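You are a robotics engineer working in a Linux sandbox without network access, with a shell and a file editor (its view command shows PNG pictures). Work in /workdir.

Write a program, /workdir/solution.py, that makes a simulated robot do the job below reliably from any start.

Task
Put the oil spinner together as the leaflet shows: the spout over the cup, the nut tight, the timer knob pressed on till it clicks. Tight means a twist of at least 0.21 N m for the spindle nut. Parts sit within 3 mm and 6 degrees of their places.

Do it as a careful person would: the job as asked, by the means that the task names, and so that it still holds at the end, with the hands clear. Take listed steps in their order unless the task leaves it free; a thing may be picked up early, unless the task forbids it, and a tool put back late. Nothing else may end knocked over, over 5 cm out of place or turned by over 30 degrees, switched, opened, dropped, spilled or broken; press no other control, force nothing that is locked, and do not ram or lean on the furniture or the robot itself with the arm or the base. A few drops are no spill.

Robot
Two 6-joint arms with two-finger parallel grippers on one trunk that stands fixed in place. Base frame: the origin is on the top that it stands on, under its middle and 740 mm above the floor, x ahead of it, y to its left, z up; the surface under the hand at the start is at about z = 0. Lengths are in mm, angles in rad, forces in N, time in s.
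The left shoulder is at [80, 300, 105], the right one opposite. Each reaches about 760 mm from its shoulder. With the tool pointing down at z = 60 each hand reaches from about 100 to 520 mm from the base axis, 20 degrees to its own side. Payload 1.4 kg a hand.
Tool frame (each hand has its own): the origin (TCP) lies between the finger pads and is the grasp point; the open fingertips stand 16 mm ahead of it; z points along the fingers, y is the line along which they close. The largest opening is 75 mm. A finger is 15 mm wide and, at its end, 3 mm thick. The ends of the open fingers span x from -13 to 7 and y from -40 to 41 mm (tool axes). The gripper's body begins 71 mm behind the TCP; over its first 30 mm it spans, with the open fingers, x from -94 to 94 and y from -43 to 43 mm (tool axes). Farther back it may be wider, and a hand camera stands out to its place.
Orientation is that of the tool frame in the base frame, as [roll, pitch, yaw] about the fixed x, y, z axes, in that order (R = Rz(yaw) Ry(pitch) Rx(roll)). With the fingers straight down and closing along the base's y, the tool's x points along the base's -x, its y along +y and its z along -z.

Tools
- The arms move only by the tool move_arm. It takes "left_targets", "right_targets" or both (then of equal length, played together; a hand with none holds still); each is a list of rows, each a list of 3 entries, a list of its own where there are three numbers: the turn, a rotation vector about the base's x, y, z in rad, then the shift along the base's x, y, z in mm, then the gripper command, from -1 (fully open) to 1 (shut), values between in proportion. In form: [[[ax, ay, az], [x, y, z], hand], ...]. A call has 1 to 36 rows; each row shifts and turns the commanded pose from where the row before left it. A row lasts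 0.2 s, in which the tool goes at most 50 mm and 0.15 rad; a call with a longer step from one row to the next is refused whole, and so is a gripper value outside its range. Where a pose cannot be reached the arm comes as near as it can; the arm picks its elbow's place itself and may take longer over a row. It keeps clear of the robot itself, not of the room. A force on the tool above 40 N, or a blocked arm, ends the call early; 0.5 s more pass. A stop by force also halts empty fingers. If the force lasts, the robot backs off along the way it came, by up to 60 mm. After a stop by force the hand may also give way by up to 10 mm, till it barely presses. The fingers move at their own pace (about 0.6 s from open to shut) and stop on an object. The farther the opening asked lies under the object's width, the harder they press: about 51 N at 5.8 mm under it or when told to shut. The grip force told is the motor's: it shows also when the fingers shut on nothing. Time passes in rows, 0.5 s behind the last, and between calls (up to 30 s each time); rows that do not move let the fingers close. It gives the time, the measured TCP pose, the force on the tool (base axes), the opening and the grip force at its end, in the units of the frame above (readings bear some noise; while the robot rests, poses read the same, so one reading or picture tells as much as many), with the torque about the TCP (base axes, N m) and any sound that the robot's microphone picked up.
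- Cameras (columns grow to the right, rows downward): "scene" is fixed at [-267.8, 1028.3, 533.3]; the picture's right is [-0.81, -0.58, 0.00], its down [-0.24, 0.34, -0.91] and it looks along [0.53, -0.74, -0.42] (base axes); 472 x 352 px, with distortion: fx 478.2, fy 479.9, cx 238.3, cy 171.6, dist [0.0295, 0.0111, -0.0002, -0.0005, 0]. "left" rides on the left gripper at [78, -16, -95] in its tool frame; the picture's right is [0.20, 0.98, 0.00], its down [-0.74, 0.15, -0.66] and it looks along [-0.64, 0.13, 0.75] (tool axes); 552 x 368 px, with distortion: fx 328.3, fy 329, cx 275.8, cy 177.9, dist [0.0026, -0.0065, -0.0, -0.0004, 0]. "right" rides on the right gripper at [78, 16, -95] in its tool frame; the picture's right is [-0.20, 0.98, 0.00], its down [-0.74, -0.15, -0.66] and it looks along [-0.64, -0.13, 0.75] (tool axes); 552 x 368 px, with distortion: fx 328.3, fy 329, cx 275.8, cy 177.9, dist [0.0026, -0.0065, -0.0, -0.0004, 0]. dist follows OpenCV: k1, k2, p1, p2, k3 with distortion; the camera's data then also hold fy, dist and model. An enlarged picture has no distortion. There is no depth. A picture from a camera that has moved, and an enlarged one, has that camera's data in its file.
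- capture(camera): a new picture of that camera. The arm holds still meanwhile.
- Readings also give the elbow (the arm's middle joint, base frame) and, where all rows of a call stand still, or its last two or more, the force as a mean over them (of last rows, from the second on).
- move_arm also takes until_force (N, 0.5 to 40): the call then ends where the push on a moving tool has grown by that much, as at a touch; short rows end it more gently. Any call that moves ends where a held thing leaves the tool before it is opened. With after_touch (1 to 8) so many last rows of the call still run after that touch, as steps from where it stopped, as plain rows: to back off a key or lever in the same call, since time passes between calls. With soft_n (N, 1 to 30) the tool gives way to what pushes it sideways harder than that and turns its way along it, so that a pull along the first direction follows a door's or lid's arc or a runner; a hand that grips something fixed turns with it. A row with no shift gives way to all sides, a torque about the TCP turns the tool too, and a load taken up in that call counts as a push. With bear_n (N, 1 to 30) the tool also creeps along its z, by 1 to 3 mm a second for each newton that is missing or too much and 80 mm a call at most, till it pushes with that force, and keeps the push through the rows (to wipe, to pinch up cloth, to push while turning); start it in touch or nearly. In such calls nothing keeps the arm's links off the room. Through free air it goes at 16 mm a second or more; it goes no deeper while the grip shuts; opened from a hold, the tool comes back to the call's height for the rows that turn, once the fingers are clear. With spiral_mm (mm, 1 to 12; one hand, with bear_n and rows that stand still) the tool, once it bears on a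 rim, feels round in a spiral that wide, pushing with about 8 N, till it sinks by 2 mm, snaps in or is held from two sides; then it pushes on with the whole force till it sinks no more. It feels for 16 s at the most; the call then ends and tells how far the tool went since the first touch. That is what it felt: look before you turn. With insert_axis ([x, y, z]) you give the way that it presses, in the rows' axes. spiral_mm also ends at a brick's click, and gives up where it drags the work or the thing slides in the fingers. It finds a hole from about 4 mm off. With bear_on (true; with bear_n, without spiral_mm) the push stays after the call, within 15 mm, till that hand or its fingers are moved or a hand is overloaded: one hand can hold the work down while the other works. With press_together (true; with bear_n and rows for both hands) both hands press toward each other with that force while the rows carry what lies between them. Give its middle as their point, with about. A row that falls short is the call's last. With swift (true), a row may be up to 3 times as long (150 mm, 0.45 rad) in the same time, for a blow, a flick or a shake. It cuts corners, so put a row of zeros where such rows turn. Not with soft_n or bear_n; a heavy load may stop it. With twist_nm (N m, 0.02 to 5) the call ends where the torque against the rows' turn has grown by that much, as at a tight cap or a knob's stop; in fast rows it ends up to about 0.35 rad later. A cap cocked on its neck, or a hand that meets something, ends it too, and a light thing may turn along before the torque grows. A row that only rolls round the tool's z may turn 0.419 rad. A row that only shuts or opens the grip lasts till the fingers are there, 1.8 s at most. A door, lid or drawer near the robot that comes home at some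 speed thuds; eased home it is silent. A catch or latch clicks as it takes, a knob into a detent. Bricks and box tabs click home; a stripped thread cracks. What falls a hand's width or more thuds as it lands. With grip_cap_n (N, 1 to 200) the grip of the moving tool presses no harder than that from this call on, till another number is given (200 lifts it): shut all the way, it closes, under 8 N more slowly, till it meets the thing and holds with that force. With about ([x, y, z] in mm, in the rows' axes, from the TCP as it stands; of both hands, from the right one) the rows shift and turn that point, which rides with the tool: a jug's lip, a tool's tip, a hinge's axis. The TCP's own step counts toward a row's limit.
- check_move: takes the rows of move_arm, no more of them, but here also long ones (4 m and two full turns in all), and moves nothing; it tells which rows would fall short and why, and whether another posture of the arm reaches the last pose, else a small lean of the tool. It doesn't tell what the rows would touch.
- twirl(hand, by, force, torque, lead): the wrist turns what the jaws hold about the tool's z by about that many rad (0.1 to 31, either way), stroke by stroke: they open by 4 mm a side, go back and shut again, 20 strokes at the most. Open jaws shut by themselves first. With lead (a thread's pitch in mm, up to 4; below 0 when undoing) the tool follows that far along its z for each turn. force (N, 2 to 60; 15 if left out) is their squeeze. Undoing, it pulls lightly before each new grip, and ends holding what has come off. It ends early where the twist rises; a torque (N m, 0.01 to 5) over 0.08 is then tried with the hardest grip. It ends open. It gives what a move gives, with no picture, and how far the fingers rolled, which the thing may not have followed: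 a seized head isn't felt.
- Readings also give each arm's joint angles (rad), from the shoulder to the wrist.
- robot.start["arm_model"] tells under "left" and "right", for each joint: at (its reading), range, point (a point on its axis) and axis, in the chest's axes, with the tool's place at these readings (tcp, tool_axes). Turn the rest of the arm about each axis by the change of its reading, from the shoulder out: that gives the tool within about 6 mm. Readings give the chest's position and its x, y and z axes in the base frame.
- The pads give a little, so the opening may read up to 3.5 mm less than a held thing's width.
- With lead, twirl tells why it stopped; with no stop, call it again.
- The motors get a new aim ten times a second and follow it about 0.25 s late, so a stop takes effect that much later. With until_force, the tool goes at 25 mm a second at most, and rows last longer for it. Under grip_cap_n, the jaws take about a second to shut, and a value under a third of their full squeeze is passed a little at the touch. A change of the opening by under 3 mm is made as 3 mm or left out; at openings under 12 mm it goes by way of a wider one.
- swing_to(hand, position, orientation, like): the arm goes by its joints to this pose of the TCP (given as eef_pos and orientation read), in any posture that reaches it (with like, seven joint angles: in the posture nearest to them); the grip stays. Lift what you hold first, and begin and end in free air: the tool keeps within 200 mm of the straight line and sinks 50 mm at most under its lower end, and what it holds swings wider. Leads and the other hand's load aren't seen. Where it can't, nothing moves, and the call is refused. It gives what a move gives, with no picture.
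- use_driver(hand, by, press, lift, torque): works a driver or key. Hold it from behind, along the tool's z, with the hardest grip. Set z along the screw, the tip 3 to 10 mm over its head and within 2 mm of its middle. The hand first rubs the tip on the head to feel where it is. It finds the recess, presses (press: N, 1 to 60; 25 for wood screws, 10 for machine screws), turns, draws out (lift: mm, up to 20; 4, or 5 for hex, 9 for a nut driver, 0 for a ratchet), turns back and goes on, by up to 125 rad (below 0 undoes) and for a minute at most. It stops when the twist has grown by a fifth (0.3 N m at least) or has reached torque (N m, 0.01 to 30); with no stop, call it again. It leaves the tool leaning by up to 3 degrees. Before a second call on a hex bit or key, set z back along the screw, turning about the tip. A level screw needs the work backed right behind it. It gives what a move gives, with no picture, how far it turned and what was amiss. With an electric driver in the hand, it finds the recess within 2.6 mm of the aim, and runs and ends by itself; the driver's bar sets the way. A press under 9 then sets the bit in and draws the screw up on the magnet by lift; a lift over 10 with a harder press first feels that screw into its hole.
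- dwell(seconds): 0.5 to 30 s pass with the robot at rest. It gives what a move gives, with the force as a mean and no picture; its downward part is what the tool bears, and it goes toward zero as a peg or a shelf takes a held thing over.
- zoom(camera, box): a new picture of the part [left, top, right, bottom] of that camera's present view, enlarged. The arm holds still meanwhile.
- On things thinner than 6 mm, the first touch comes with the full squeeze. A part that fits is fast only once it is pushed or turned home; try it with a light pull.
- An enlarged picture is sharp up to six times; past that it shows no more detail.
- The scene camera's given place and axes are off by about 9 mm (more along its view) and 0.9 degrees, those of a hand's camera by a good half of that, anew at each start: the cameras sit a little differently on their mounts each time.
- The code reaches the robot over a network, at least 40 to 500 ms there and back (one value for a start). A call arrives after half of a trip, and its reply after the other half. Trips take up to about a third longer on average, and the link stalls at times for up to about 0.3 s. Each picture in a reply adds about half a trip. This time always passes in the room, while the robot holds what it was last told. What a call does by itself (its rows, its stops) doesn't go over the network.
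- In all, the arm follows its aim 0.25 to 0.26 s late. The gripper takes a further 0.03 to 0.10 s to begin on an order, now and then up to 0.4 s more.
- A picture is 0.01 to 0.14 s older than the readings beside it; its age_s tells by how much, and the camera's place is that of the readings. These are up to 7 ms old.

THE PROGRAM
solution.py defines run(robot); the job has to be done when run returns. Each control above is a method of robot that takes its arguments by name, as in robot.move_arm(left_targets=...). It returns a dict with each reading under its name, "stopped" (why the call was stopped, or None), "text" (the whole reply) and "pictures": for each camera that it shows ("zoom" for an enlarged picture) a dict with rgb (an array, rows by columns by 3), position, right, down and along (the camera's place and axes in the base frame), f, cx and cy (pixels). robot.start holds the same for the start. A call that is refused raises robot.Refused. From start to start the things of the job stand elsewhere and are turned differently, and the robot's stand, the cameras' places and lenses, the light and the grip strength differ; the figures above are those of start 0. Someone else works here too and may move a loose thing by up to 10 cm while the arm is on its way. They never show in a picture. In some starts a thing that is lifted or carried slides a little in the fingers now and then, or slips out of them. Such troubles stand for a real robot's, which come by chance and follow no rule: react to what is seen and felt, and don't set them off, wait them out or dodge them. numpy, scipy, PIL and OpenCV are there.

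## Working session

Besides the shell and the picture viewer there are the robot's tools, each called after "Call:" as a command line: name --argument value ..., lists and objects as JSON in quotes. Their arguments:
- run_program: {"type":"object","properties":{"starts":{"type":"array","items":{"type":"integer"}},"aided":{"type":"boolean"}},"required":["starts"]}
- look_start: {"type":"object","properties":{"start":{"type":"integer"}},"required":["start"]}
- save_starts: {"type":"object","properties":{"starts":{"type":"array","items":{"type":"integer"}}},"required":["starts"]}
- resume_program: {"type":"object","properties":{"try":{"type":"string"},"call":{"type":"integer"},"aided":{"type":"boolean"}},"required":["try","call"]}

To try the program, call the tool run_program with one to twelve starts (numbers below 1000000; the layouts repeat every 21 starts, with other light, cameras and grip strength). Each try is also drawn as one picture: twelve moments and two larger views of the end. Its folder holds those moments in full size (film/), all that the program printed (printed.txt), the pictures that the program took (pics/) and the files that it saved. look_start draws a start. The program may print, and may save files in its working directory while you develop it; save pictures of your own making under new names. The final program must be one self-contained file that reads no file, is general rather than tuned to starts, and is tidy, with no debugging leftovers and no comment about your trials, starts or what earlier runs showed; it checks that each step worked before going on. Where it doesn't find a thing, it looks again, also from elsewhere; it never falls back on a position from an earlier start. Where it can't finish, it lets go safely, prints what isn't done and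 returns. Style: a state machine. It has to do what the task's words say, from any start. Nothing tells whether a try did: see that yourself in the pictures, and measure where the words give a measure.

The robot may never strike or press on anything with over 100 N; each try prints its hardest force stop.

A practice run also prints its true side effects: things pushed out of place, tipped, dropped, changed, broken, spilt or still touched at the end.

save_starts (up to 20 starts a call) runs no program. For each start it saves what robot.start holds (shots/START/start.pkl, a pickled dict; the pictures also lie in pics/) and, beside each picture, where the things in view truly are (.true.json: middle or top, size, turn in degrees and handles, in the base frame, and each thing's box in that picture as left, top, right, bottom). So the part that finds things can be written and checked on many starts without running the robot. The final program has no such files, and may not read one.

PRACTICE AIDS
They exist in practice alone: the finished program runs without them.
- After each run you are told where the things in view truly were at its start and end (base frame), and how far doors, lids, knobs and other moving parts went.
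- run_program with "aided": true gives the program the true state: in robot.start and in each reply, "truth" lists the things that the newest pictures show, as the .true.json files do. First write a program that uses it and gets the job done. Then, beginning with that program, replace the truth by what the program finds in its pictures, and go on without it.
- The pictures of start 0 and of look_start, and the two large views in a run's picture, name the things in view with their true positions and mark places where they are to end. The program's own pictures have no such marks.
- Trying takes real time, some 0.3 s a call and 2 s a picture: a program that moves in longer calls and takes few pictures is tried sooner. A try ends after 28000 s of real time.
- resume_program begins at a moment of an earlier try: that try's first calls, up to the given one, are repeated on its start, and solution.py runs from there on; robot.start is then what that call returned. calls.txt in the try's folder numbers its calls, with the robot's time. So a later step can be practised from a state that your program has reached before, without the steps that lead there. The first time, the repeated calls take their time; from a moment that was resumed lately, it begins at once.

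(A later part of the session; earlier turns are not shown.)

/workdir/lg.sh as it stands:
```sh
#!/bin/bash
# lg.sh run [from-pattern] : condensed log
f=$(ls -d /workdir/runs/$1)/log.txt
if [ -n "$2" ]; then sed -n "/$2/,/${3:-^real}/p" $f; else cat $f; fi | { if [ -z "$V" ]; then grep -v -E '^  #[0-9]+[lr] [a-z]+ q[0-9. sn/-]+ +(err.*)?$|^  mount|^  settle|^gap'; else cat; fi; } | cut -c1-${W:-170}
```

View /workdir/runs/021_start34/film.png

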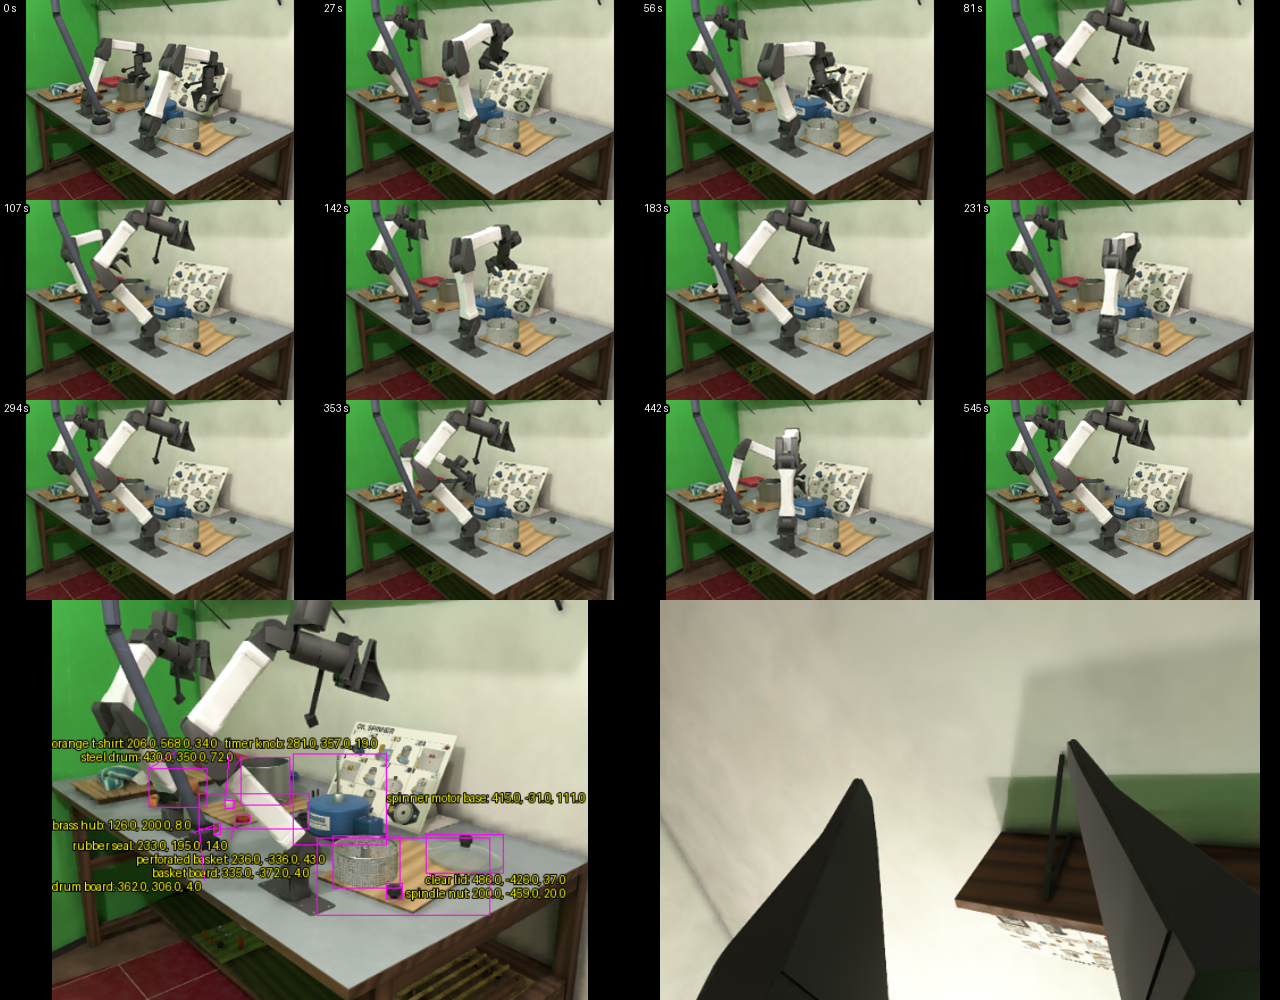

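```bash
cd /workdir; V=1 W=130 ./lg.sh 021_start34 "== fetch cup #62" "== fetch cup #152" | grep -v -E "settle|^gap|doubt" | head -130
```

```text
== fetch cup #62 t170 left lean -0 m13 rest None
  #65l cup q0.80 s7 n110 7/10  err [-11.2   7.8   2.5] tilt 2.1/0
  #67l cup q0.78 s1 n110 7/9  err [-11.1   7.8   2.4] tilt 2.1/0
  #69l cup q0.78 s0 n110 7/9  err [-11.1   7.8   2.4] tilt 2.1/0
  #72l cup q0.86 s0 n98 9/8  err [-9.9  7.4  3.1] tilt 1.9/0
== carry cup #72 t185
  #75l cup q0.84 s0 n98 8/9  err [-21.6  -9.7 -18.6] tilt 0.4/5
  #75l nut q0.00 s0 n37 0/0/0 REJ 
  #77l cup q0.83 s0 n99 8/9  err [-21.4  -9.4 -18.4] tilt 0.4/5
  #77l nut q0.00 s0 n37 0/0/0 REJ 
  #78r base q0.72 s1 n41 7/-/-/-/-/-/9/7  err [ 22.2 -11.3  -0. ] tilt 0.1/0 yaw -1.9
  #78r cup q0.25 s2 n73 1/6 REJ 
  #80l cup q0.86 s0 n99 8/9  err [-22.6  -9.8 -18.4] tilt 0.4/5
  #80l nut q0.00 s0 n31 0/0/0 REJ 
  #82l cup q0.84 s0 n98 8/9  err [-22.7  -9.1 -18.7] tilt 0.3/4
  #82l nut q0.00 s0 n30 0/0/0 REJ 
  #83r base q0.64 s1 n38 5/-/-/-/-/-/8/8  err [ 22.3 -11.5  -0. ] tilt 0.1/0 yaw -2.0
  #83r cup q0.19 s3 n81 1/4 REJ 
== enter cup #83 t204
  #86l base q0.24 s2 n36 1/-/-/-/-/-/4/4 REJ 
  #86l cup q0.78 s1 n86 7/9  err [-24.7  -9.4 -18.6] tilt 0.4/4
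  #86l nut q0.07 s4 n18 0/0/2 REJ 
  #87r base q0.62 s6 n39 6/-/-/-/-/-/6/7  err [ 22.2 -11.4  -0. ] tilt 0.1/0 yaw -2.0
  #87r cup q0.24 s4 n80 2/3 REJ 
align [-0.4  0.2  1.3 -0.2 -0.4  0.3] 2.8 ['base', 'cup']
  #89l base q0.20 s1 n38 1/-/-/-/-/-/4/3 REJ 
  #89l cup q0.73 s1 n86 8/7  err [-24.5  -8.7 -18.2] tilt 0.6/5
  #89l nut q0.08 s4 n17 0/0/2 REJ 
  #90r base q0.90 s4 n51 10/-/-/-/5/-/9/9  err [ 22.7 -11.7  -0. ] tilt 0.0/0 yaw -2.3
  #90r cup q0.09 s21 n64 1/1 REJ 
  #92l base q0.24 s2 n35 1/-/-/-/-/-/4/4 REJ 
  #92l cup q0.73 s0 n84 8/7  err [-24.7  -8.6 -18.5] tilt 0.4/4
  #92l nut q0.18 s3 n30 0/0/7 REJ 
  #93r base q0.91 s2 n51 10/-/-/-/5/-/9/9  err [ 22.7 -11.9  -0. ] tilt 0.0/0 yaw -2.3
  #93r cup q0.34 s12 n65 2/5 REJ 
align [-0.7 -0.  -0.6 -0.2 -0.4  2. ] 2.7 ['base', 'cup']
descend -1.0 [-0.1 -0.8  0.2 -0.3 -0.5  2. ] F[2.1 0.2 0. ] T[1. 2. 2.]
  #95l base q0.21 s2 n37 1/-/-/-/-/-/5/4 REJ 
  #95l cup q0.71 s1 n77 8/6  err [-25.5  -9.2 -18.7] tilt 0.5/4
  #95l nut q0.30 s4 n17 5/0 REJ 
  #96r base q0.87 s1 n48 10/-/-/-/5/-/6/7  err [ 22.7 -11.9  -0. ] tilt 0.0/0 yaw -2.3
  #96r cup q0.34 s5 n62 2/5 REJ 
entered [-0.1 -0.8 -8.8 -0.3 -0.5  2. ]
== lower cup #96 t217
== check cup #99 t223
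  #102l base q0.11 s5 n44 0/-/-/-/-/-/2/5 REJ 
  #102l cup q0.64 s30 n110 7/5 REJ 
CHECK cup set() [ 0. -0.  0.  0. -0. -0.]
  #105r base q0.79 s2 n51 8/-/-/-/-/-/9/7  err [ 22.3 -11.7  -0. ] tilt 0.0/0 yaw -2.3
  #105r cup q0.15 s1 n98 1/2 REJ 
CHECK cup {'base'} [-0. -0. -0. -0. -0. -0.]
  #108l base q0.14 s2 n58 0/-/0/-/2/-/1/4 REJ 
  #108l cup q0.23 s5 n89 3/2 REJ 
CHECK cup {'base'} [-0. -0. -0. -0. -0. -0.]
cup: it is not to be seen in its place
== recover cup #108 t241
== choose cup #109 t242
  #111l base q0.11 s1 n46 1/-/-/-/-/-/0/2 REJ 
  #111l cup q0.56 s11 n70 7/4  err [-31.4  -8.9  -5.8] tilt 6.7/22
  #113l base q0.11 s1 n39 1/-/-/-/-/-/1/3 REJ 
  #113l cup q0.54 s8 n81 6/4  err [-29.   -6.9  -4.6] tilt 6.9/22
  #115l base q0.07 s0 n52 1/-/-/-/-/-/0/0 REJ 
  #115l cup q0.51 s7 n76 5/5  err [-28.6  -9.9  -9. ] tilt 6.6/22
  #115l seal q0.54 s25 n24 6/4 REJ 
== fetch cup #115 t254 left lean 35 m22 rest None
  #119l base q0.15 s13 n118 0/-/3/0/3/-/0/4 REJ 
  #119l cup q0.26 s19 n80 2/3 REJ 
cup: it is no longer where it lay
== recover cup #119 t262
== choose cup #121 t266
  #123l base q0.10 s0 n60 0/-/-/-/2/-/1/4 REJ 
  #123l cup q0.50 s6 n56 5/5  err [-31.7  -0.6  -1.1] tilt 4.1/22
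  #125l base q0.07 s1 n109 0/-/0/2/1/-/1/3 REJ 
  #125l cup q0.64 s13 n71 7/5  err [-30.2  -3.7   1. ] tilt 8.9/22
  #125l nut q0.34 s3 n30 4/0/3 REJ 
  #125l lid q0.00 s0 n31 0/0/0/0 REJ 
  #128r base q0.76 s0 n86 8/8/3/-/6/4  err [ 21.8 -11.4   0. ] tilt 0.1/0 yaw -2.2
  #130r base q0.71 s2 n163 8/8/5/6/6/3/5/3  err [ 21.9 -11.6   0. ] tilt 0.1/0 yaw -2.2
  #130r cup q0.25 s4 n51 1/4 REJ 
  #130r seal q0.08 s1 n34 1/2 REJ 
  #133l base q0.12 s1 n49 1/-/-/-/-/-/0/5 REJ 
  #133l cup q0.62 s12 n99 7/4  err [-29.9  -6.   -1. ] tilt 11.9/22
== fetch cup #133 t298 left lean 35 m22 rest None
  #137l base q0.21 s2 n129 1/-/3/3/3/-/1/4 REJ 
  #137l cup q0.15 s10 n95 0/3 REJ 
cup: it is no longer where it lay
== recover cup #137 t308
== choose cup #138 t310
  #140l base q0.05 s1 n76 0/-/1/0/-/-/1/0 REJ 
  #140l cup q0.46 s2 n67 5/5  err [-24.8  -0.7  -2.7] tilt 2.0/22
  #140l nut q0.43 s4 n21 6/-/0 REJ 
  #140l lid q0.03 s0 n31 0/-/0/0 REJ 
  #142l base q0.08 s1 n137 0/-/1/1/1/-/1/3 REJ 
  #142l cup q0.53 s3 n70 5/5  err [-27.3  -2.   -0.6] tilt 2.6/22
  #142l lid q0.04 s2 n51 0/0/1/0 REJ 
  #144l base q0.11 s1 n52 1/-/-/-/-/-/4/0 REJ 
  #144l cup q0.55 s8 n74 6/5  err [-27.5  -0.2   1.9] tilt 3.1/22
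  #147r base q0.63 s0 n77 6/7/-/-/4/4  err [ 21.6 -11.2   0. ] tilt 0.1/0 yaw -2.1
  #149r base q0.74 s1 n131 8/8/6/-/6/3  err [ 21.4 -11.3   0. ] tilt 0.1/0 yaw -2.1
  #152l base q0.06 s0 n25 0/-/-/-/-/-/1/0 REJ 
  #152l cup q0.52 s5 n100 5/5  err [-29.5  -3.2   0.1] tilt 5.6/22
== fetch cup #152 t345 left lean 50 m22 rest None
```

```bash
cd /workdir; V=1 W=150 ./lg.sh 021_start36 "== fetch drum #79" | grep -v -E "settle|doubt| (cup|seal|hub|knob) q" | head -150
```

```text
== fetch drum #79 t186 left lean 45 m20 rest [458.6 407.2   6.2]
  #83l drum q0.82 s2 n87 9/9/4  err [-6.   2.7 -1.6] tilt 0.4/0 yaw 2.3
  #85l drum q0.77 s7 n57 8/8/6  err [-6.1  2.7 -1.6] tilt 0.4/0 yaw 2.4
  #90l drum q0.76 s0 n56 8/9/6  err [-6.1  2.7 -1.6] tilt 0.4/0 yaw 2.4
gap 4.4 50.8
  #95 move_arm STOP stopped in row 8 (left hand): the held thing left the tool; the commanded pose is now the measured one ['stopped in row 8 (left ha
drum: the left arm stopped: stopped in row 8 (left hand): the held thing left the tool; the commanded pose is now the measured one
== recover drum #95 t211
gap 0.0 38.8
== set_down drum #95 t211
gap 0.0 39.3
  #98l base q0.61 s1 n80 5/8/5/-/5/4  err [-5.1  1.1  0. ] tilt 0.1/0 yaw 0.5
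  #98l drum q0.50 s7 n65 5/4/9  err [-10.7   7.6  27.5] tilt 2.3/0 yaw -109.5
touch 6 lag 6.2 [ 8.1 -2.9 14.9 -0.8 -1.7  1.3] F[-3.7  5.2 24. ] T[0. 2. 2.]
== choose drum #113 t240
anchor [ 0.1  0.   0.1 -0.1 -0.   0.1]
  #117l base q0.71 s1 n20 9/3  err [-5.   1.2 -0. ] tilt 0.1/0 yaw 0.5
  #117l drum q0.45 s3 n111 6/4/7/1 REJ 
drum: it is no longer where it lay
== recover drum #117 t247
== choose drum #117 t247
  #119l base q0.66 s9 n31 7/6  err [-4.8  1.3 -0. ] tilt 0.1/0 yaw 0.5
  #119l drum q0.77 s2 n172 6/10/5/7  err [-9.   5.1 -1.5] tilt 0.6/0 yaw -100.4
  #122l drum q0.77 s3 n167 8/9/5/7  err [-5.8  4.1 -1.6] tilt 0.3/0 yaw -100.5
  #124l base q0.68 s1 n16 7  err [-4.4  1.9 -0. ] tilt 0.1/0 yaw 0.4
  #124l drum q0.82 s8 n150 7/9/-/6  err [-5.7  3.3 -1.5] tilt 0.4/0 yaw -100.5
== fetch drum #124 t264 left lean 45 m22 rest None
  #128l drum q0.83 s2 n82 8/9/7  err [-5.9  3.4 -1.6] tilt 0.5/0 yaw -100.7
  #130l drum q0.81 s2 n61 8/8/7  err [-5.9  3.3 -1.5] tilt 0.5/0 yaw -100.7
  #132l drum q0.79 s3 n48 9/7/6  err [-5.9  3.3 -1.5] tilt 0.5/0 yaw -100.7
gap 4.2 50.4
gap 4.2 50.9
  #136l drum q0.92 s0 n40 9/-/8  err [-5.5  2.6 -1.7] tilt 1.6/1 yaw -101.2
== carry drum #136 t281
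gap 4.2 50.8
  #139l drum q0.85 s0 n47 8/8/9  err [-0.2  2.  -0.8] tilt 0.4/0 yaw -102.7
  #139l lid q0.44 s1 n48 6/9/3/2 REJ 
  #141l drum q0.85 s0 n47 8/8/9  err [ 0.1  1.5 -1.1] tilt 0.6/0 yaw -103.1
  #142r base q0.58 s3 n144 6/5/6/7/5/4/6/4  err [-4.4  2.1  0. ] tilt 0.1/0 yaw 0.4
  #142r drum q0.89 s2 n38 6/-/9  err [-1.3  2.4 -1. ] tilt 0.4/0 yaw -102.8
  #144l drum q0.82 s0 n48 8/8/8  err [-1.5  4.2 -0.2] tilt 0.6/0 yaw -102.6
  #145r base q0.62 s1 n150 6/5/7/8/5/6/6/5  err [-4.4  2.5 -0. ] tilt 0.1/0 yaw 0.4
  #145r drum q0.83 s4 n41 4/-/9  err [-1.9  4.4 -0.6] tilt 0.6/0 yaw -100.2
gap 4.2 51.0
align [ 0.7 -1.6 -0.6  0.5  0.1  1.4] 0.3 ['base', 'drum']
spout views [(np.float64(0.8), 0), (np.float64(0.76), 25)]
  #148r base q0.73 s1 n53 8/1/-/-/-/-/2/3  err [-4.5  2.6 -0. ] tilt 0.1/0 yaw 0.4
  #148r drum q0.84 s2 n66 9/9/8  err [-2.6  3.7 -2. ] tilt 0.2/0 yaw -99.8
  #151r base q0.79 s1 n59 9/-/-/-/-/-/6/4  err [-4.5  2.5 -0. ] tilt 0.1/0 yaw 0.4
  #151r drum q0.82 s4 n52 8/8/8  err [-3.6  3.7 -1.7] tilt 0.4/1 yaw -99.9
  #155l drum q0.84 s1 n53 8/9/8  err [-1.8  4.6 -2. ] tilt 0.6/0 yaw -100.3
  #156r base q0.62 s5 n67 6/4/-/-/-/-/9/7  err [-4.6  2.4 -0. ] tilt 0.1/0 yaw 0.4
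  #156r drum q0.73 s3 n136 6/8/7  err [-2.4  3.4 -3.3] tilt 0.6/0 yaw -100.7
  #156r spout q0.50 s3 n29 5 err [-2.9  3.4 -3.4] tilt 0.6/0 yaw -101.2
== enter drum #156 t320
  #158l drum q0.84 s1 n53 8/9/8  err [-2.3  4.  -2.4] tilt 0.6/0 yaw -101.0
  #159r base q0.65 s2 n67 7/5/-/-/-/-/9/8  err [-4.7  2.4 -0. ] tilt 0.1/0 yaw 0.5
  #159r drum q0.73 s4 n125 8/6/8  err [-2.6  3.2 -2.2] tilt 0.6/0 yaw -101.1
gap 4.2 50.8
align [-0.8 -0.4 -0.2 -0.2  0.6 -0.5] 0.3 ['base', 'drum']
descend -3 [-0.   0.1  1.2  0.   0.4 -0.4] F[ 2.3 -1.  -1.9] T[-10.  32.   2.]
  #161l drum q0.81 s0 n46 8/8/8  err [-4.1  2.6 -2.8] tilt 0.4/0 yaw -100.9
  #161l lid q0.44 s1 n47 6/7/3/3 REJ 
  #162r base q0.60 s5 n89 6/6/4/5/-/-/9/7  err [-4.7  2.4 -0. ] tilt 0.1/0 yaw 0.5
  #162r drum q0.83 s1 n89 8/9/8  err [-3.8  2.9 -2. ] tilt 0.2/0 yaw -100.8
entered [  0.6   0.3 -13.   -0.1   0.2  -0.3]
== lower drum #162 t326
== check drum #164 t330
  #166l base q0.73 s1 n109 6/-/9/8/3/-/3/6  err [-4.8  2.5 -0. ] tilt 0.1/0 yaw 0.5
  #166l drum q0.80 s0 n139 7/9/8/5  err [-3.6  3.2 -2. ] tilt 0.6/0 yaw -100.6
CHECK drum {'base', 'seal', 'drum', 'cup'} [-0.2  0.2 -1.9 -0.2 -0.4 -0.1]
  #170r base q0.65 s2 n91 7/0/8/6/5/-/7/1  err [-4.8  2.5 -0. ] tilt 0.1/0 yaw 0.5
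  #170r drum q0.74 s1 n171 7/9/7/4  err [-4.3  3.4 -1.6] tilt 0.4/0 yaw -100.6
CHECK drum {'basket', 'seal', 'base', 'drum', 'cup'} [ 0.2  0.3 -1.5  0.1 -0.3  0. ]
  #173l base q0.78 s1 n91 6/-/9/8/-/0/5/8  err [-4.7  2.5 -0. ] tilt 0.1/0 yaw 0.5
  #173l drum q0.82 s4 n138 8/9/8  err [-4.3  3.4 -1.6] tilt 0.4/0 yaw -100.6
CHECK drum {'basket', 'seal', 'base', 'drum', 'cup'} [ 0.4  0.3 -1.7  0.  -0.4 -0.1]
drum: it does not sit right
== recover drum #173 t352
== choose drum #174 t354
  #177r base q0.68 s4 n54 8/4/-/1/-/-/5/2  err [-4.6  2.5 -0. ] tilt 0.1/0 yaw 0.5
  #177r drum q0.75 s4 n74 8/8/6  err [-4.2  3.4 -1.4] tilt 0.4/0 yaw -100.7
  #177r spout q0.53 s14 n26 5 err [-4.   3.5 -1.6] tilt 0.4/0 yaw -0.7
  #179r base q0.66 s6 n83 7/8/4/-/-/3  err [-4.5  2.6 -0. ] tilt 0.1/0 yaw 0.5
  #179r drum q0.87 s4 n84 8/9/9  err [-4.1  3.8 -1.4] tilt 0.4/0 yaw -0.6
  #179r spout q0.69 s5 n34 7 err [-4.   4.  -1.4] tilt 0.5/0 yaw 0.3
  #183l base q0.66 s2 n83 6/-/9/6/5/-/-/2  err [-4.2  2.9  0. ] tilt 0.1/0 yaw 0.6
  #183l drum q0.77 s1 n158 8/8/6/7  err [-4.   4.  -1.3] tilt 0.4/0 yaw 0.3
  #183l spout q0.53 s0 n17 5 err [-4.   3.9 -1.3] tilt 0.4/0 yaw 0.3
== fetch drum #183 t380 left lean 55 m13 rest None
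  #187l drum q0.79 s1 n69 9/7/6  err [-4.   4.  -1.3] tilt 0.4/0 yaw 0.3
  #190l drum q0.86 s1 n29 9/-/7  err [-4.   4.  -1.3] tilt 0.4/0 yaw 0.3
  #193l drum q0.83 s2 n31 9/-/7  err [-4.   4.  -1.3] tilt 0.4/0 yaw 0.3
gap 4.4 51.2
drum: the left arm cannot reach there
== recover drum #195 t396
gap 4.4 51.2
drum: the left arm cannot reach there
== recover drum #195 t396
gap 4.4 51.2
drum: the left arm cannot reach there
== recover drum #195 t396
gap 4.4 51.2
drum: the left arm cannot reach there
== recover drum #195 t396
gap 4.4 51.2
drum: the left arm cannot reach there
== recover drum #195 t396
gap 4.4 51.2
drum: the left arm cannot reach there
== finish drum #195 t396
gap 4.4 51.2
the left arm cannot reach there
== set_down drum #195 t396
the arm finds no place to set it down
Not done: drum, seal, hub, basket, nut, lid, knob
real 458s (robot 306) cpu 114 calls 203 pics 68 rss 286
```

```bash
cd /workdir; V=1 W=130 ./lg.sh 021_start34 "== find_spinner" "== fetch cup #62" | grep -v -E "settle|^gap|doubt" | head -120; tail -5 runs/021_start34/log.txt; for d in runs/02[01]_start*; do echo -n "$d: "; sed -n '/== fetch drum/,/== check drum/p' $d/log.txt | grep '^gap' | awk '{printf "%s ", $2}' | cut -c1-60; echo; done
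```

```text
== find_spinner base #2 t6
  mount left q0.95 s0 n58 10/9 [-2.   2.   6.1 -0.  -0.3 -0. ]
  mount left q0.97 s0 n58 10/10 [-2.   2.1  6.1 -0.  -0.3 -0. ]
  mount right q0.97 s5 n59 9/10 [-1.8 -4.6  1.7  0.4 -0.1  0.6]
  #10r NEW base q0.75 s2 n158 9/7/7/7/7/2 [355.5 -30.2   0. ] err [-2.   3.3  0. ] tilt 0.0/0 yaw 1.6
  #12r base q0.69 s2 n133 7/7/7/6/6/4  err [ 2.3 -1.   0. ] tilt 0.0/0 yaw -0.3
  #14r base q0.74 s2 n183 8/6/8/5/5/3/10/5  err [ 0.4  0.3 -0. ] tilt 0.0/0 yaw 0.5
  #16r base q0.06 s1 n182 0/2/0/1/1/1/0/0 REJ 
  #19l base q0.49 s17 n147 7/5/3/0/2/3/2/1  err [-44.    3.5  -0. ] tilt 0.0/0 yaw -2.3
== survey base #19 t46
  #22r base q0.08 s1 n19 1/1 REJ 
  #22r NEW basket q0.77 s1 n164 8/8/6/9/3 [ 238.6 -335.4    6.7] err [ 3.6  0.4 -1.4] tilt 1.7/0
  #22r NEW lid q0.70 s2 n84 7/8/7 [ 488.1 -435.4    5.4] err [  4.  -10.1  -1.6] tilt 3.9/5
  #24r base q0.11 s0 n27 0/2/-/-/-/1 REJ 
  #27l NEW hub q0.89 s1 n60 10/6 [ 98.4 185.8   3.3] err [-26.3 -14.2   3.2] tilt 9.0/0
  #27l NEW seal q0.73 s2 n41 8/4 [210.4 177.2   0.2] err [-22.4 -18.2  -7.9] tilt 5.1/0
  #27l NEW knob q0.83 s1 n36 9/8 [261.8 336.5   2.5] err [-19.3 -21.2  -6. ] tilt 3.7/0
  #29l hub q0.14 s5 n34 1/2 REJ 
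  #29l NEW cup q0.72 s3 n86 6/9 [110.5 421.8   0.4] err [-6.2  6.7  0.4] tilt 2.0/0
  #33l base q0.51 s9 n31 6/-/-/-/-/-/3/2  err [-37.7  -1.2   0. ] tilt 0.1/0 yaw -2.7
  #35l NEW nut q0.44 s0 n32 5/-/3 [404.8 357.4   4.1] err [205.1 816.5  -3.9] tilt 1.3/0
  #39l base q0.48 s2 n43 7/-/-/-/-/-/1/1  err [-34.   -6.7  -0. ] tilt 0.2/0 yaw -2.8
  #44r base q0.12 s1 n34 0/2 REJ 
  #50r base q0.08 s2 n105 0/5/0/-/0 REJ 
  #52r base q0.04 s0 n78 0/1/0/-/0/0 REJ 
== choose base #57 t157
  #59r base q0.09 s1 n140 0/3/0/-/0/0 REJ 
  #59r NEW base q0.67 s1 n143 7/7/7/-/5/2 [439. -50.  -0.] err [ 23.4 -12.6  -0. ] tilt 0.1/0 yaw -2.0
  #61r base q0.73 s2 n146 8/8/6/6/6/0  err [ 23.1 -12.3  -0. ] tilt 0.1/0 yaw -2.2
== fetch cup #62 t170 left lean -0 m13 rest None
== finish cup #256 t539
Not done: cup, drum, seal, hub, basket, nut, lid, knob
real 439s (robot 325) cpu 78 calls 258 pics 106 rss 211
left arm [-20.8  -3.7 -14.1  -5.7  -4.6  15.7   0.    2.1   3.6  -0.4  -4.4  -0.1]
right arm [-19.8  -4.8  10.9  18.   -8.3   1.5   0.    0.9  -1.4  -1.5   1.5  -0.1]
runs/020_start13: 3.9 3.9 3.9 5.4 5.4 5.3 5.3 5.3 

runs/020_start14: 4.2 4.2 4.2 4.2 4.2 4.2 4.2 4.2 

runs/020_start15: 4.4 4.4 4.4 3.2 3.2 3.2 3.2 3.2 

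runs/020_start17: 3.1 3.1 3.1 4.8 4.8 4.5 4.5 4.5 3.9 3.9 3.9 

runs/020_start18: 4.5 4.5 4.5 4.5 4.5 

runs/020_start19: 3.8 3.8 4.2 4.2 4.2 

runs/020_start2: 4.9 4.7 4.3 4.3 4.3 

runs/020_start3: 3.9 3.9 3.9 3.9 3.9 

runs/020_start5: 3.9 3.9 3.9 3.9 3.9 3.9 3.9 3.9 

runs/020_start6: 4.8 4.8 4.8 3.7 3.7 3.7 3.7 3.7 

runs/020_start7: 4.2 4.2 4.2 4.6 4.6 4.4 4.6 4.6 

runs/020_start8: 3.6 3.6 2.9 2.9 2.9 

runs/021_start20: 4.1 3.8 2.9 2.6 2.6 2.6 

runs/021_start23: 4.8 4.8 4.8 4.8 4.8 

runs/021_start27: 5.1 5.1 5.1 3.9 3.9 3.9 3.9 3.9 

runs/021_start28: 4.8 4.8 4.8 4.8 4.8 4.8 4.8 4.8 

runs/021_start34: 
runs/021_start36: 4.4 0.0 0.0 4.2 4.2 4.2 4.2 4.2 4.4 4.4 4.4 4.4 4.4 4.4 4.4 

runs/021_start38: 3.6 3.6 2.8 2.8 2.8 2.8 2.8 2.8 2.8 2.8 2.8 2.8 
```

```bash
cd /workdir; cat dev/c_world.py
```

```text
# ---------------------------------------------------------------- what is known of the world

ARM_DOUBT = np.concatenate([np.array([0.6, 0.8, 0.8, 3.0, 1.6, 2.4]) * DEG, np.array([0, 0.1, 0.15, 0.3, 0.4, 0.4]) * DEG,
                            np.array([0.12, 0.15, 0.15, 0.25, 0.25, 0.25]) * DEG, spread([3, 3, 6], 0.5),
                            spread(2.5, [0.4, 0.8, 0.1])])
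OFFSETS, FLEX, WANDER, MOUNT, STAND = (slice(k, k + 6) for k in range(0, 30, 6))
LEAFLET_X = 535.0


class World:
    """A Kalman filter over both arms' errors and the poses of the parts.

    An arm's true joints are its readings plus fixed offsets, flex under gravity and a
    slowly wandering rest; the arm as a whole also stands a little off. A part's pose is
    kept relative to what carries it: the table (None), the spinner's base or a hand.
    """

    def __init__(self, mounts, joints):
        self.mounts, self.joints, self.first_joints = mounts, dict(joints), joints
        self.slots = {hand: slice(30 * i, 30 * i + 30) for i, hand in enumerate(HANDS)}
        self.slots.update({name: slice(60 + 6 * i, 66 + 6 * i) for i, name in enumerate(SHAPES)})
        self.state = np.zeros(60 + 6 * len(SHAPES))
        self.covariance = np.diag(np.concatenate([ARM_DOUBT, ARM_DOUBT, np.zeros(6 * len(SHAPES))]) ** 2)
        self.poses, self.carrier = {}, {}
        self.gap = dict.fromkeys(HANDS, FULL_GAP)
        self.evidence = dict.fromkeys(SHAPES, 0.0)
        self.daring = 0.0

    def sure(self, name):
        return self.evidence[name] >= 1

    @property
    def unexplored(self):
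        """The height up to which there may be things that have not been located."""
        tops = [SHAPES[name].skin[:, 2].max() for name in SHAPES if not self.sure(name) and not self.carrier.get(name)]
        return max(tops + [41.0]) + 14

    def held(self, hand):
        return next((name for name in self.poses if self.carrier[name] == hand), None)

    def load(self, hand):
        name = self.held(hand)
        if name is None:
            return 0.0, np.zeros(3)
        return SHAPES[name].mass, apply(self.poses[name], [UP * SHAPES[name].height / 3])[0]

    def joint_errors(self, hand, q, state=None):
        arm = (self.state if state is None else state)[..., self.slots[hand]]
        return arm[..., OFFSETS] + arm[..., FLEX] * gravity_torques(hand, q, self.load(hand)) + arm[..., WANDER]

    def stand(self, hand, state=None):
        """How the whole arm is displaced. In its first posture the TCP is about where it reads."""
        arm, first = (self.state if state is None else state)[..., self.slots[hand]], self.first_joints[hand]
        offset = forward(hand, first + arm[..., OFFSETS])[..., :3, 3]
        return frame(forward(hand, first)[:3, 3]) @ from_twist(arm[..., STAND]) @ frame(-offset)

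    def forward(self, hand, q, state=None):
        """The tool's true pose at some joint readings."""
        return self.stand(hand, state) @ forward(hand, q + self.joint_errors(hand, q, state))

    def solve(self, hand, pose):
        """The joint readings at which the tool truly has some pose(s)."""
        q = solve(hand, inverse(self.stand(hand)) @ pose)
        return q - self.joint_errors(hand, q - self.state[self.slots[hand]][OFFSETS])

    def tool(self, hand, state=None):
        return self.forward(hand, self.joints[hand], state)

    def links(self, hand):
        centres, radii = link_spheres(hand, self.joints[hand] + self.joint_errors(hand, self.joints[hand]))
        return apply(self.stand(hand), centres), radii

    def mount(self, hand, state=None):
        return self.mounts[hand] @ from_twist((self.state if state is None else state)[..., self.slots[hand]][..., MOUNT])

    def camera(self, hand, state=None):
        return self.tool(hand, state) @ self.mount(hand, state)

    def pose(self, name, state=None):
        if name in HANDS:
            return self.tool(name, state)
        pose = self.poses[name] if state is None else self.poses[name] @ from_twist(state[..., self.slots[name]])
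        return pose if self.carrier[name] is None else self.pose(self.carrier[name], state) @ pose

    def position(self, name):
        return self.pose(name)[:3, 3]

    def read(self, hand, joints, gap):
        """Takes new readings; the farther the arm went, the less its wandering error stays the same."""
        travel = np.linalg.norm(joints - self.joints[hand])
        kept = np.exp(-travel / 1.0 - (0.01 if travel > 0.004 else 0))
        index = np.arange(len(self.state))[self.slots[hand]][WANDER]
        self.state[index] *= kept
        self.covariance[index] *= kept
        self.covariance[:, index] *= kept
        self.covariance[index, index] += (1 - kept ** 2) * ARM_DOUBT[WANDER] ** 2
        self.joints[hand], self.gap[hand] = joints, gap

    def put(self, name, pose, doubt, carrier=None):
        """Starts a part's estimate afresh from a pose in the base frame."""
        slot = self.slots[name]
        self.poses[name] = pose if carrier is None else inverse(self.pose(carrier)) @ pose
        self.carrier[name] = carrier
        self.covariance[slot], self.covariance[:, slot] = 0, 0
        self.covariance[slot, slot] = np.diag(doubt ** 2)

    def hand_over(self, name, carrier):
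        """Gives a part another carrier, keeping what is known of its pose."""
        states = self.state + 1e-5 * np.vstack([np.zeros(len(self.state)), np.eye(len(self.state))])
        poses = self.pose(name, states)
        if carrier:
            poses = inverse(self.pose(carrier, states)) @ poses
        change = np.eye(len(self.state))
        change[self.slots[name]] = to_twist(inverse(poses[0]) @ poses[1:]).T / 1e-5
        self.covariance = change @ self.covariance @ change.T
        self.poses[name], self.carrier[name] = poses[0], carrier

    def loosen(self, name, covariance):
        self.covariance[self.slots[name], self.slots[name]] += covariance

    def spin(self, name, angle, doubt):
        """Turns a part about its own axis, with some new doubt of that turn."""
        change = np.eye(len(self.state))
        change[self.slots[name], self.slots[name]] = np.kron(np.eye(2), turn(2, -angle))
        self.covariance = change @ self.covariance @ change.T
        self.poses[name] = self.poses[name] @ frame(rot=turn(2, angle))
        self.loosen(name, np.diag([0, 0, 0, 0, 0, doubt ** 2]))

    def about_pads(self, name, doubt):
        """The covariance that a held part's pose gets from sliding and turning between the pads (tool axes)."""
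        back = inverse(self.poses[name])
        lever = np.kron(np.eye(2), back[:3, :3])
        lever[:3, 3:] = np.cross(apply(back, [PAD])[0], back[:3, :3].T).T
        return lever @ np.diag(doubt ** 2) @ lever.T

    def snapshot(self):
        return self.state.copy(), self.covariance.copy(), dict(self.poses), dict(self.carrier)

    def restore(self, snapshot):
        self.state, self.covariance, self.poses, self.carrier = (item.copy() for item in snapshot)

    def linearise(self, viewer, name, state):
        """A thing's pose in a hand's camera or in a part's frame, and how its twist changes with the state."""
        step = 1e-5
        states = state + step * np.vstack([np.zeros(len(state)), np.eye(len(state))])
        poses = inverse((self.camera if viewer in HANDS else self.pose)(viewer, states)) @ self.pose(name, states)
        return poses[0], to_twist(inverse(poses[0]) @ poses[1:]).T / step

    def expect(self, viewer, name):
        pose, jacobian = self.linearise(viewer, name, self.state)
        return pose, jacobian @ self.covariance @ jacobian.T + np.diag(spread(0.1, 0.03) ** 2)

    def update(self, hand, name, fit):
        change = np.zeros(len(self.state))
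        for _ in range(3):
            pose, jacobian = self.linearise(hand, name, self.state + change)
            twist = to_twist(inverse(fit.pose) @ pose) - jacobian @ change
            cross = self.covariance @ jacobian.T
            gain = cross @ np.linalg.inv(np.eye(6) + fit.information @ jacobian @ cross)
            change = gain @ (fit.vector - fit.information @ twist)
        self.state += change
        self.covariance -= gain @ fit.information @ cross.T
        self.covariance = (self.covariance + self.covariance.T) / 2
        for part in self.poses:
            self.poses[part] = self.poses[part] @ from_twist(self.state[self.slots[part]])
        self.state[60:] = 0

    def hidden(self, eye, points, ignore=(), hands=HANDS):
        """Which points (base frame) the parts and the arms hide from an eye."""
        result = np.zeros(np.broadcast_shapes(eye.shape, points.shape)[:-1], bool)
        for name in self.poses:
            if name not in ignore:
                back = inverse(self.pose(name))
                result |= behind_solids(apply(back, eye), apply(back, points), SHAPES[name].opaque)
        for hand in hands:
            back = inverse(self.tool(hand))
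            result |= behind_gripper(apply(back, eye), apply(back, points), self.gap[hand], 1.5)
            centres, radii = self.links(hand)
            result |= behind_spheres(eye, points, centres[4:], 0.7 * radii[4:])
        return result

    def clearance(self, hand, q, gap=None, held=None, ignore=(), floor=BOARD, finger_floor=None):
        """The least distance from the arm, at each row of joint angles, to anything around it.

        held is a (name, pose in the tool) pair. floor is the height below which things may lie.
        An arm that is to be ignored is taken to wait at its home. The robot keeps clear of its
        own body anyway, so that may be taken to be slimmer by the world's daring.
        """
        q = q + self.joint_errors(hand, q)
        points, radii, tool_count = arm_spheres(hand, q, self.gap[hand] if gap is None else gap, self.mounts[hand])
        if held:
            skin = apply(forward(hand, q) @ held[1], SHAPES[held[0]].skin).astype(np.float32)
            points = np.concatenate([skin, points], 1)
            radii = np.concatenate([np.zeros(skin.shape[1], np.float32), radii])
            tool_count += skin.shape[1]
        shoulder, elbow = chain(hand, q)[1][:2]
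        upper = np.stack([shoulder + share * (elbow - shoulder) for share in (0, 0.25, 0.5)], 1)
        own = np.linalg.norm(points[:, :tool_count:2, None] - upper[:, None], axis=-1).min(-1) - 54
        foot = (foot_distance(points[:, :tool_count]) - radii[:tool_count]).min(1)
        points = apply(self.stand(hand), points)
        x, y, z = np.moveaxis(points, -1, 0)
        floor = np.where(radii > 0, floor, floor if finger_floor is None else finger_floor)
        spinner_y = self.position("base")[1] if "base" in self.poses else 0.0
        leaflet = np.maximum(np.maximum((LEAFLET_X + 0.58 * z - x) * 0.86, abs(y - spinner_y) - 250), z - 270)
        pole = np.hypot(x + np.maximum(z - 60, 0) * 0.15, y) - 55
        least = (np.minimum(np.minimum(z - floor, 730 - x), np.minimum(leaflet, pole)) - radii).min(1)
        for name in self.poses:
            if name not in ignore and self.carrier[name] != hand:
                local = apply(inverse(self.pose(name)).astype(np.float32), points)
                least = np.minimum(least, solid_distance(local, radii, SHAPES[name].solids))
        other = link_spheres(OTHER[hand], home(OTHER[hand])) if OTHER[hand] in ignore else self.links(OTHER[hand])
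        least = np.minimum(least, sphere_distance(points[:, ::2], radii[::2], *other) - 20)
        return np.minimum(least, np.minimum(foot, (own - radii[:tool_count:2]).min(1)) + self.daring)


def solid_distance(points, radii, solids):
    least = np.full(len(points), 1e3)
    reach = max(np.hypot(x, y) + radius for x, y, radius, *_ in solids)
    near = (np.hypot(points[..., 0], points[..., 1]) < reach + radii + 40) & (points[..., 2] < SPINDLE_TOP + radii + 40)
    if near.any():
        rows, columns = np.nonzero(near)
        px, py, pz = points[near].T
        distance = np.full(len(rows), 1e3)
        for x, y, radius, low, high, wall in solids:
            out = np.hypot(px - x, py - y) - radius
            out = np.maximum(out, -out - wall) if wall else out
            over = np.maximum(low - pz, pz - high)
            gap = np.hypot(np.maximum(out, 0), np.maximum(over, 0)) + np.minimum(np.maximum(out, over), 0)
            distance = np.minimum(distance, gap)
        np.minimum.at(least, rows, distance - radii[columns])
    return least


def foot_distance(points):
    """The distance to the nearer of the boxes that the robot keeps free round the arms' feet."""
    out = np.stack([abs(points[..., 0] - 66) - 41, abs(abs(points[..., 1]) - 300) - 114, points[..., 2] - 57], -1)
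    return np.linalg.norm(out.clip(0), axis=-1) + out.max(-1).clip(None, 0)


def sphere_distance(points, radii, centres, sizes):
    squares = (points ** 2).sum(-1)[..., None] - 2 * points @ centres.T + (centres ** 2).sum(-1)
    return ((np.sqrt(np.maximum(squares, 0)) - sizes).min(-1) - radii).min(-1)


def link_spheres(hand, q):
    """A few large spheres that cover a whole arm."""
    tool, (shoulder, elbow, wrist, middle) = chain(hand, q)
    gripper = apply(tool, [[0, -30, -8], [0, 30, -8], [-45, -25, -62], [-45, 25, -62], [-44, 0, -125],
                           [80, 0, -100], [30, 0, -110]])
    links = [shoulder - 70 * UP, middle] + [a + share * (b - a) for a, b in ((shoulder, elbow), (elbow, wrist))
                                            for share in (0.1, 0.4, 0.7, 1.0)]
    return np.vstack([gripper, links]), np.array([30, 30, 62, 62, 50, 34, 25, 60, 70] + [55] * 8)


def gripper_spheres(gap, mount):
    """Points with radii on the gripper and its camera, in the tool's frame."""
    camera = mount[:3, 3] - 6 * mount[:3, 2]
    stalk = [camera + share * (np.array([-18, 0, -118]) - camera) for share in np.linspace(0.15, 0.9, 7)]
    fingers = [(FINGER + [0, gap / 2, 0]) * [1, side, 1] for side in (1, -1)]
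    motors = [[-44, 0, -108], [-44, 0, -135], [-44, 0, -166], [-85, 0, -103]]
    points = np.vstack([camera, stalk, motors, *fingers, HOUSING])
    radii = np.zeros(len(points))
    radii[:12] = [14] + [7] * 7 + [32, 32, 36, 20]
    return points, radii


def arm_spheres(hand, q, gap, mount):
    """Points with radii on the gripper and the outer links, for rows of joint angles."""
    tool, (_, elbow, wrist, middle) = chain(hand, q)
    local, radii = gripper_spheres(gap, mount)
    outward = (turn(2, q[:, 0]) @ turn(1, q[:, 1:4].sum(-1) - PI))[..., 0]
    links = [middle + 55 * outward, middle + 80 * outward, (wrist + middle) / 2]
    links += [wrist + share * (elbow - wrist) for share in (0, 0.2, 0.4, 0.6, 0.8)]
    points = np.concatenate([apply(tool, local), np.stack(links, 1)], 1)
    return points.astype(np.float32), np.concatenate([radii, [38, 38, 40] + [48] * 5]).astype(np.float32), len(local)
```

```bash
cd /workdir; for d in runs/02[01]_start*; do echo -n "${d##*_}: "; sed -n '/== find_spinner/,/== survey/p' $d/log.txt | grep ' base q' | sed -E 's/ +#[0-9]+([lr]) (NEW )?base (q[0-9.]+) (s[0-9]+) (n[0-9]+).*/\1\2\3\4\5/' | tr '\n' ' '; echo; done; W=150 ./lg.sh 021_start27 "== screw nut #325" "== check" | grep -E "^stroke|^turn" | sed -E 's/F\[.*\] T/T/; s/\] \[.*\] \(/] (/' | awk 'NR<4 || NR%5==0'; W=150 ./lg.sh 021_start27 "== screw nut #550" "== check" | grep -E "^stroke|^turn" | sed -E 's/F\[.*\] T/T/; s/\] \[.*\] \(/] (/'
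```

```text
start13: rNEW q0.72s1n175 rq0.76s2n121 rq0.69s2n189 rq0.76s3n183 lq0.64s1n202 lq0.64s3n164 
start14: rNEW q0.63s2n156 rq0.56s1n126 rq0.66s3n189 rq0.62s6n179 lq0.63s3n209 lq0.74s4n177 
start15: lNEW q0.67s1n148 lq0.76s1n89 lq0.69s2n173 lq0.79s4n179 rq0.74s4n201 rq0.76s4n180 
start17: lNEW q0.67s0n146 lq0.68s3n64 lq0.69s4n177 lq0.70s2n180 rq0.80s1n160 rq0.71s4n182 
start18: rNEW q0.72s3n149 rq0.71s2n152 rq0.64s6n194 rq0.73s3n163 lq0.64s4n171 lq0.71s3n166 
start19: lNEW q0.66s2n182 lq0.75s2n148 lq0.72s4n168 lq0.69s1n165 rq0.73s1n164 rq0.70s5n174 
start2: lNEW q0.74s1n147 lq0.76s1n122 lq0.74s5n176 lq0.73s9n150 rq0.70s2n180 rq0.79s7n166 
start3: rNEW q0.75s1n147 rq0.73s2n122 rq0.81s5n174 rq0.77s2n153 lq0.75s2n174 lq0.73s7n179 
start5: rNEW q0.67s2n122 rq0.72s1n157 rq0.70s0n163 rq0.74s3n179 lq0.73s4n182 lq0.72s5n177 
start6: lNEW q0.73s1n123 lq0.65s1n157 lq0.74s3n177 lq0.66s6n156 rq0.69s3n177 rq0.77s5n170 
start7: lNEW q0.72s1n165 lq0.79s1n130 lq0.77s3n169 lq0.74s2n140 rq0.69s2n189 rq0.69s7n159 
start8: lNEW q0.70s5n154 lq0.65s4n149 lq0.75s4n171 lq0.67s4n167 rq0.75s1n180 rq0.79s4n183 
start20: rNEW q0.69s9n94 rq0.70s1n131 rq0.69s6n139 rq0.64s0n151 lq0.60s2n183 lq0.58s3n178 
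start23: lNEW q0.75s1n134 lq0.77s1n153 lq0.78s9n137 lq0.76s6n164 rq0.74s1n140 rq0.71s4n151 
start27: lNEW q0.65s1n168 lq0.70s1n143 lq0.71s4n187 lq0.74s5n154 rq0.72s2n164 rq0.76s3n167 
start28: lNEW q0.73s2n164 lq0.62s0n41 lq0.76s2n184 lq0.75s5n191 rq0.72s3n176 rq0.81s5n179 
start34: rNEW q0.75s2n158 rq0.69s2n133 rq0.74s2n183 rq0.06s1n182 lq0.49s17n147 
start36: lNEW q0.71s1n163 lq0.72s1n148 lq0.73s2n189 lq0.73s3n182 rq0.73s7n198 rq0.65s8n173 
start38: lNEW q0.69s0n126 lq0.68s6n47 lq0.72s3n157 lq0.67s5n173 rq0.75s1n155 rq0.73s8n165 
stroke left 65.0 41.99999999999999 -84.0
turn 0 False False 125 [-0.4 -0.2  6.5] T[11. 17.  6.] ([394.0, 165.0, 226.0], -63.0, 0)
turn 1 False False 125 [-0.4 -0.2  6.1] T[10. 19.  5.] ([394.0, 165.0, 225.0], -179.0, 0)
turn 3 False True 23 [-0.4 -0.2  5.2] T[ 5.  4. -3.] ([394.0, 165.0, 225.0], 50.0, 0)
turn 8 True False 49 [-0.5 -0.1  3.5] T[0. 4. 9.] ([394.0, 165.0, 224.0], -132.0, 0)
turn 13 True False 49 [-0.5 -0.2  2.8] T[11.  1.  4.] ([394.0, 165.0, 223.0], -34.0, 0)
turn 18 False True 18 [-0.8 -0.7  2.8] T[ 0.  5. -5.] ([394.0, 165.0, 223.0], -172.0, 0)
turn 23 False True 24 [-0.9 -0.9  1.9] T[18.  6. -8.] ([394.0, 165.0, 222.0], -60.0, 0)
turn 28 True False 49 [-1.2 -0.9  1.9] T[26. -3.  7.] ([394.0, 165.0, 221.0], 116.0, 0)
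turn 33 False True 15 [-1.2 -0.9  1.2] T[ 6. 24. -5.] ([394.0, 165.0, 221.0], -12.0, 0)
turn 38 False True 33 [-1.2 -0.9  0.3] T[ 4. 31. -7.] ([394.0, 165.0, 220.0], 111.0, 0)
turn 43 False True 24 [-1.1 -0.9 -0. ] T[ 9. 14. -7.] ([394.0, 165.0, 219.0], 163.0, 0)
stroke left 59.99999999999999 41.99999999999999 -84.0
turn 0 False True 110 [-0.3 -0.6 -0.5] T[ -1. -13. -10.] ([394.0, 165.0, 219.0], 101.0, 0)
turn 1 True False 49 [-0.3 -0.6 -0.5] T[18.  5. 15.] ([394.0, 165.0, 218.0], 57.0, 0)
turn 2 False False 126 [-0.3 -0.6 -0.5] T[ 2. 12. 10.] ([394.0, 165.0, 218.0], 50.0, 0)
turn 3 False True 6 [-0.3 -0.6 -0.5] T[ 10. -36. -45.] ([394.0, 165.0, 218.0], 48.0, 0)
turn 4 True True 1 [-0.5 -0.5 -2.4] T[ 0.  7. -7.] ([394.0, 165.0, 218.0], 47.0, 0)
```

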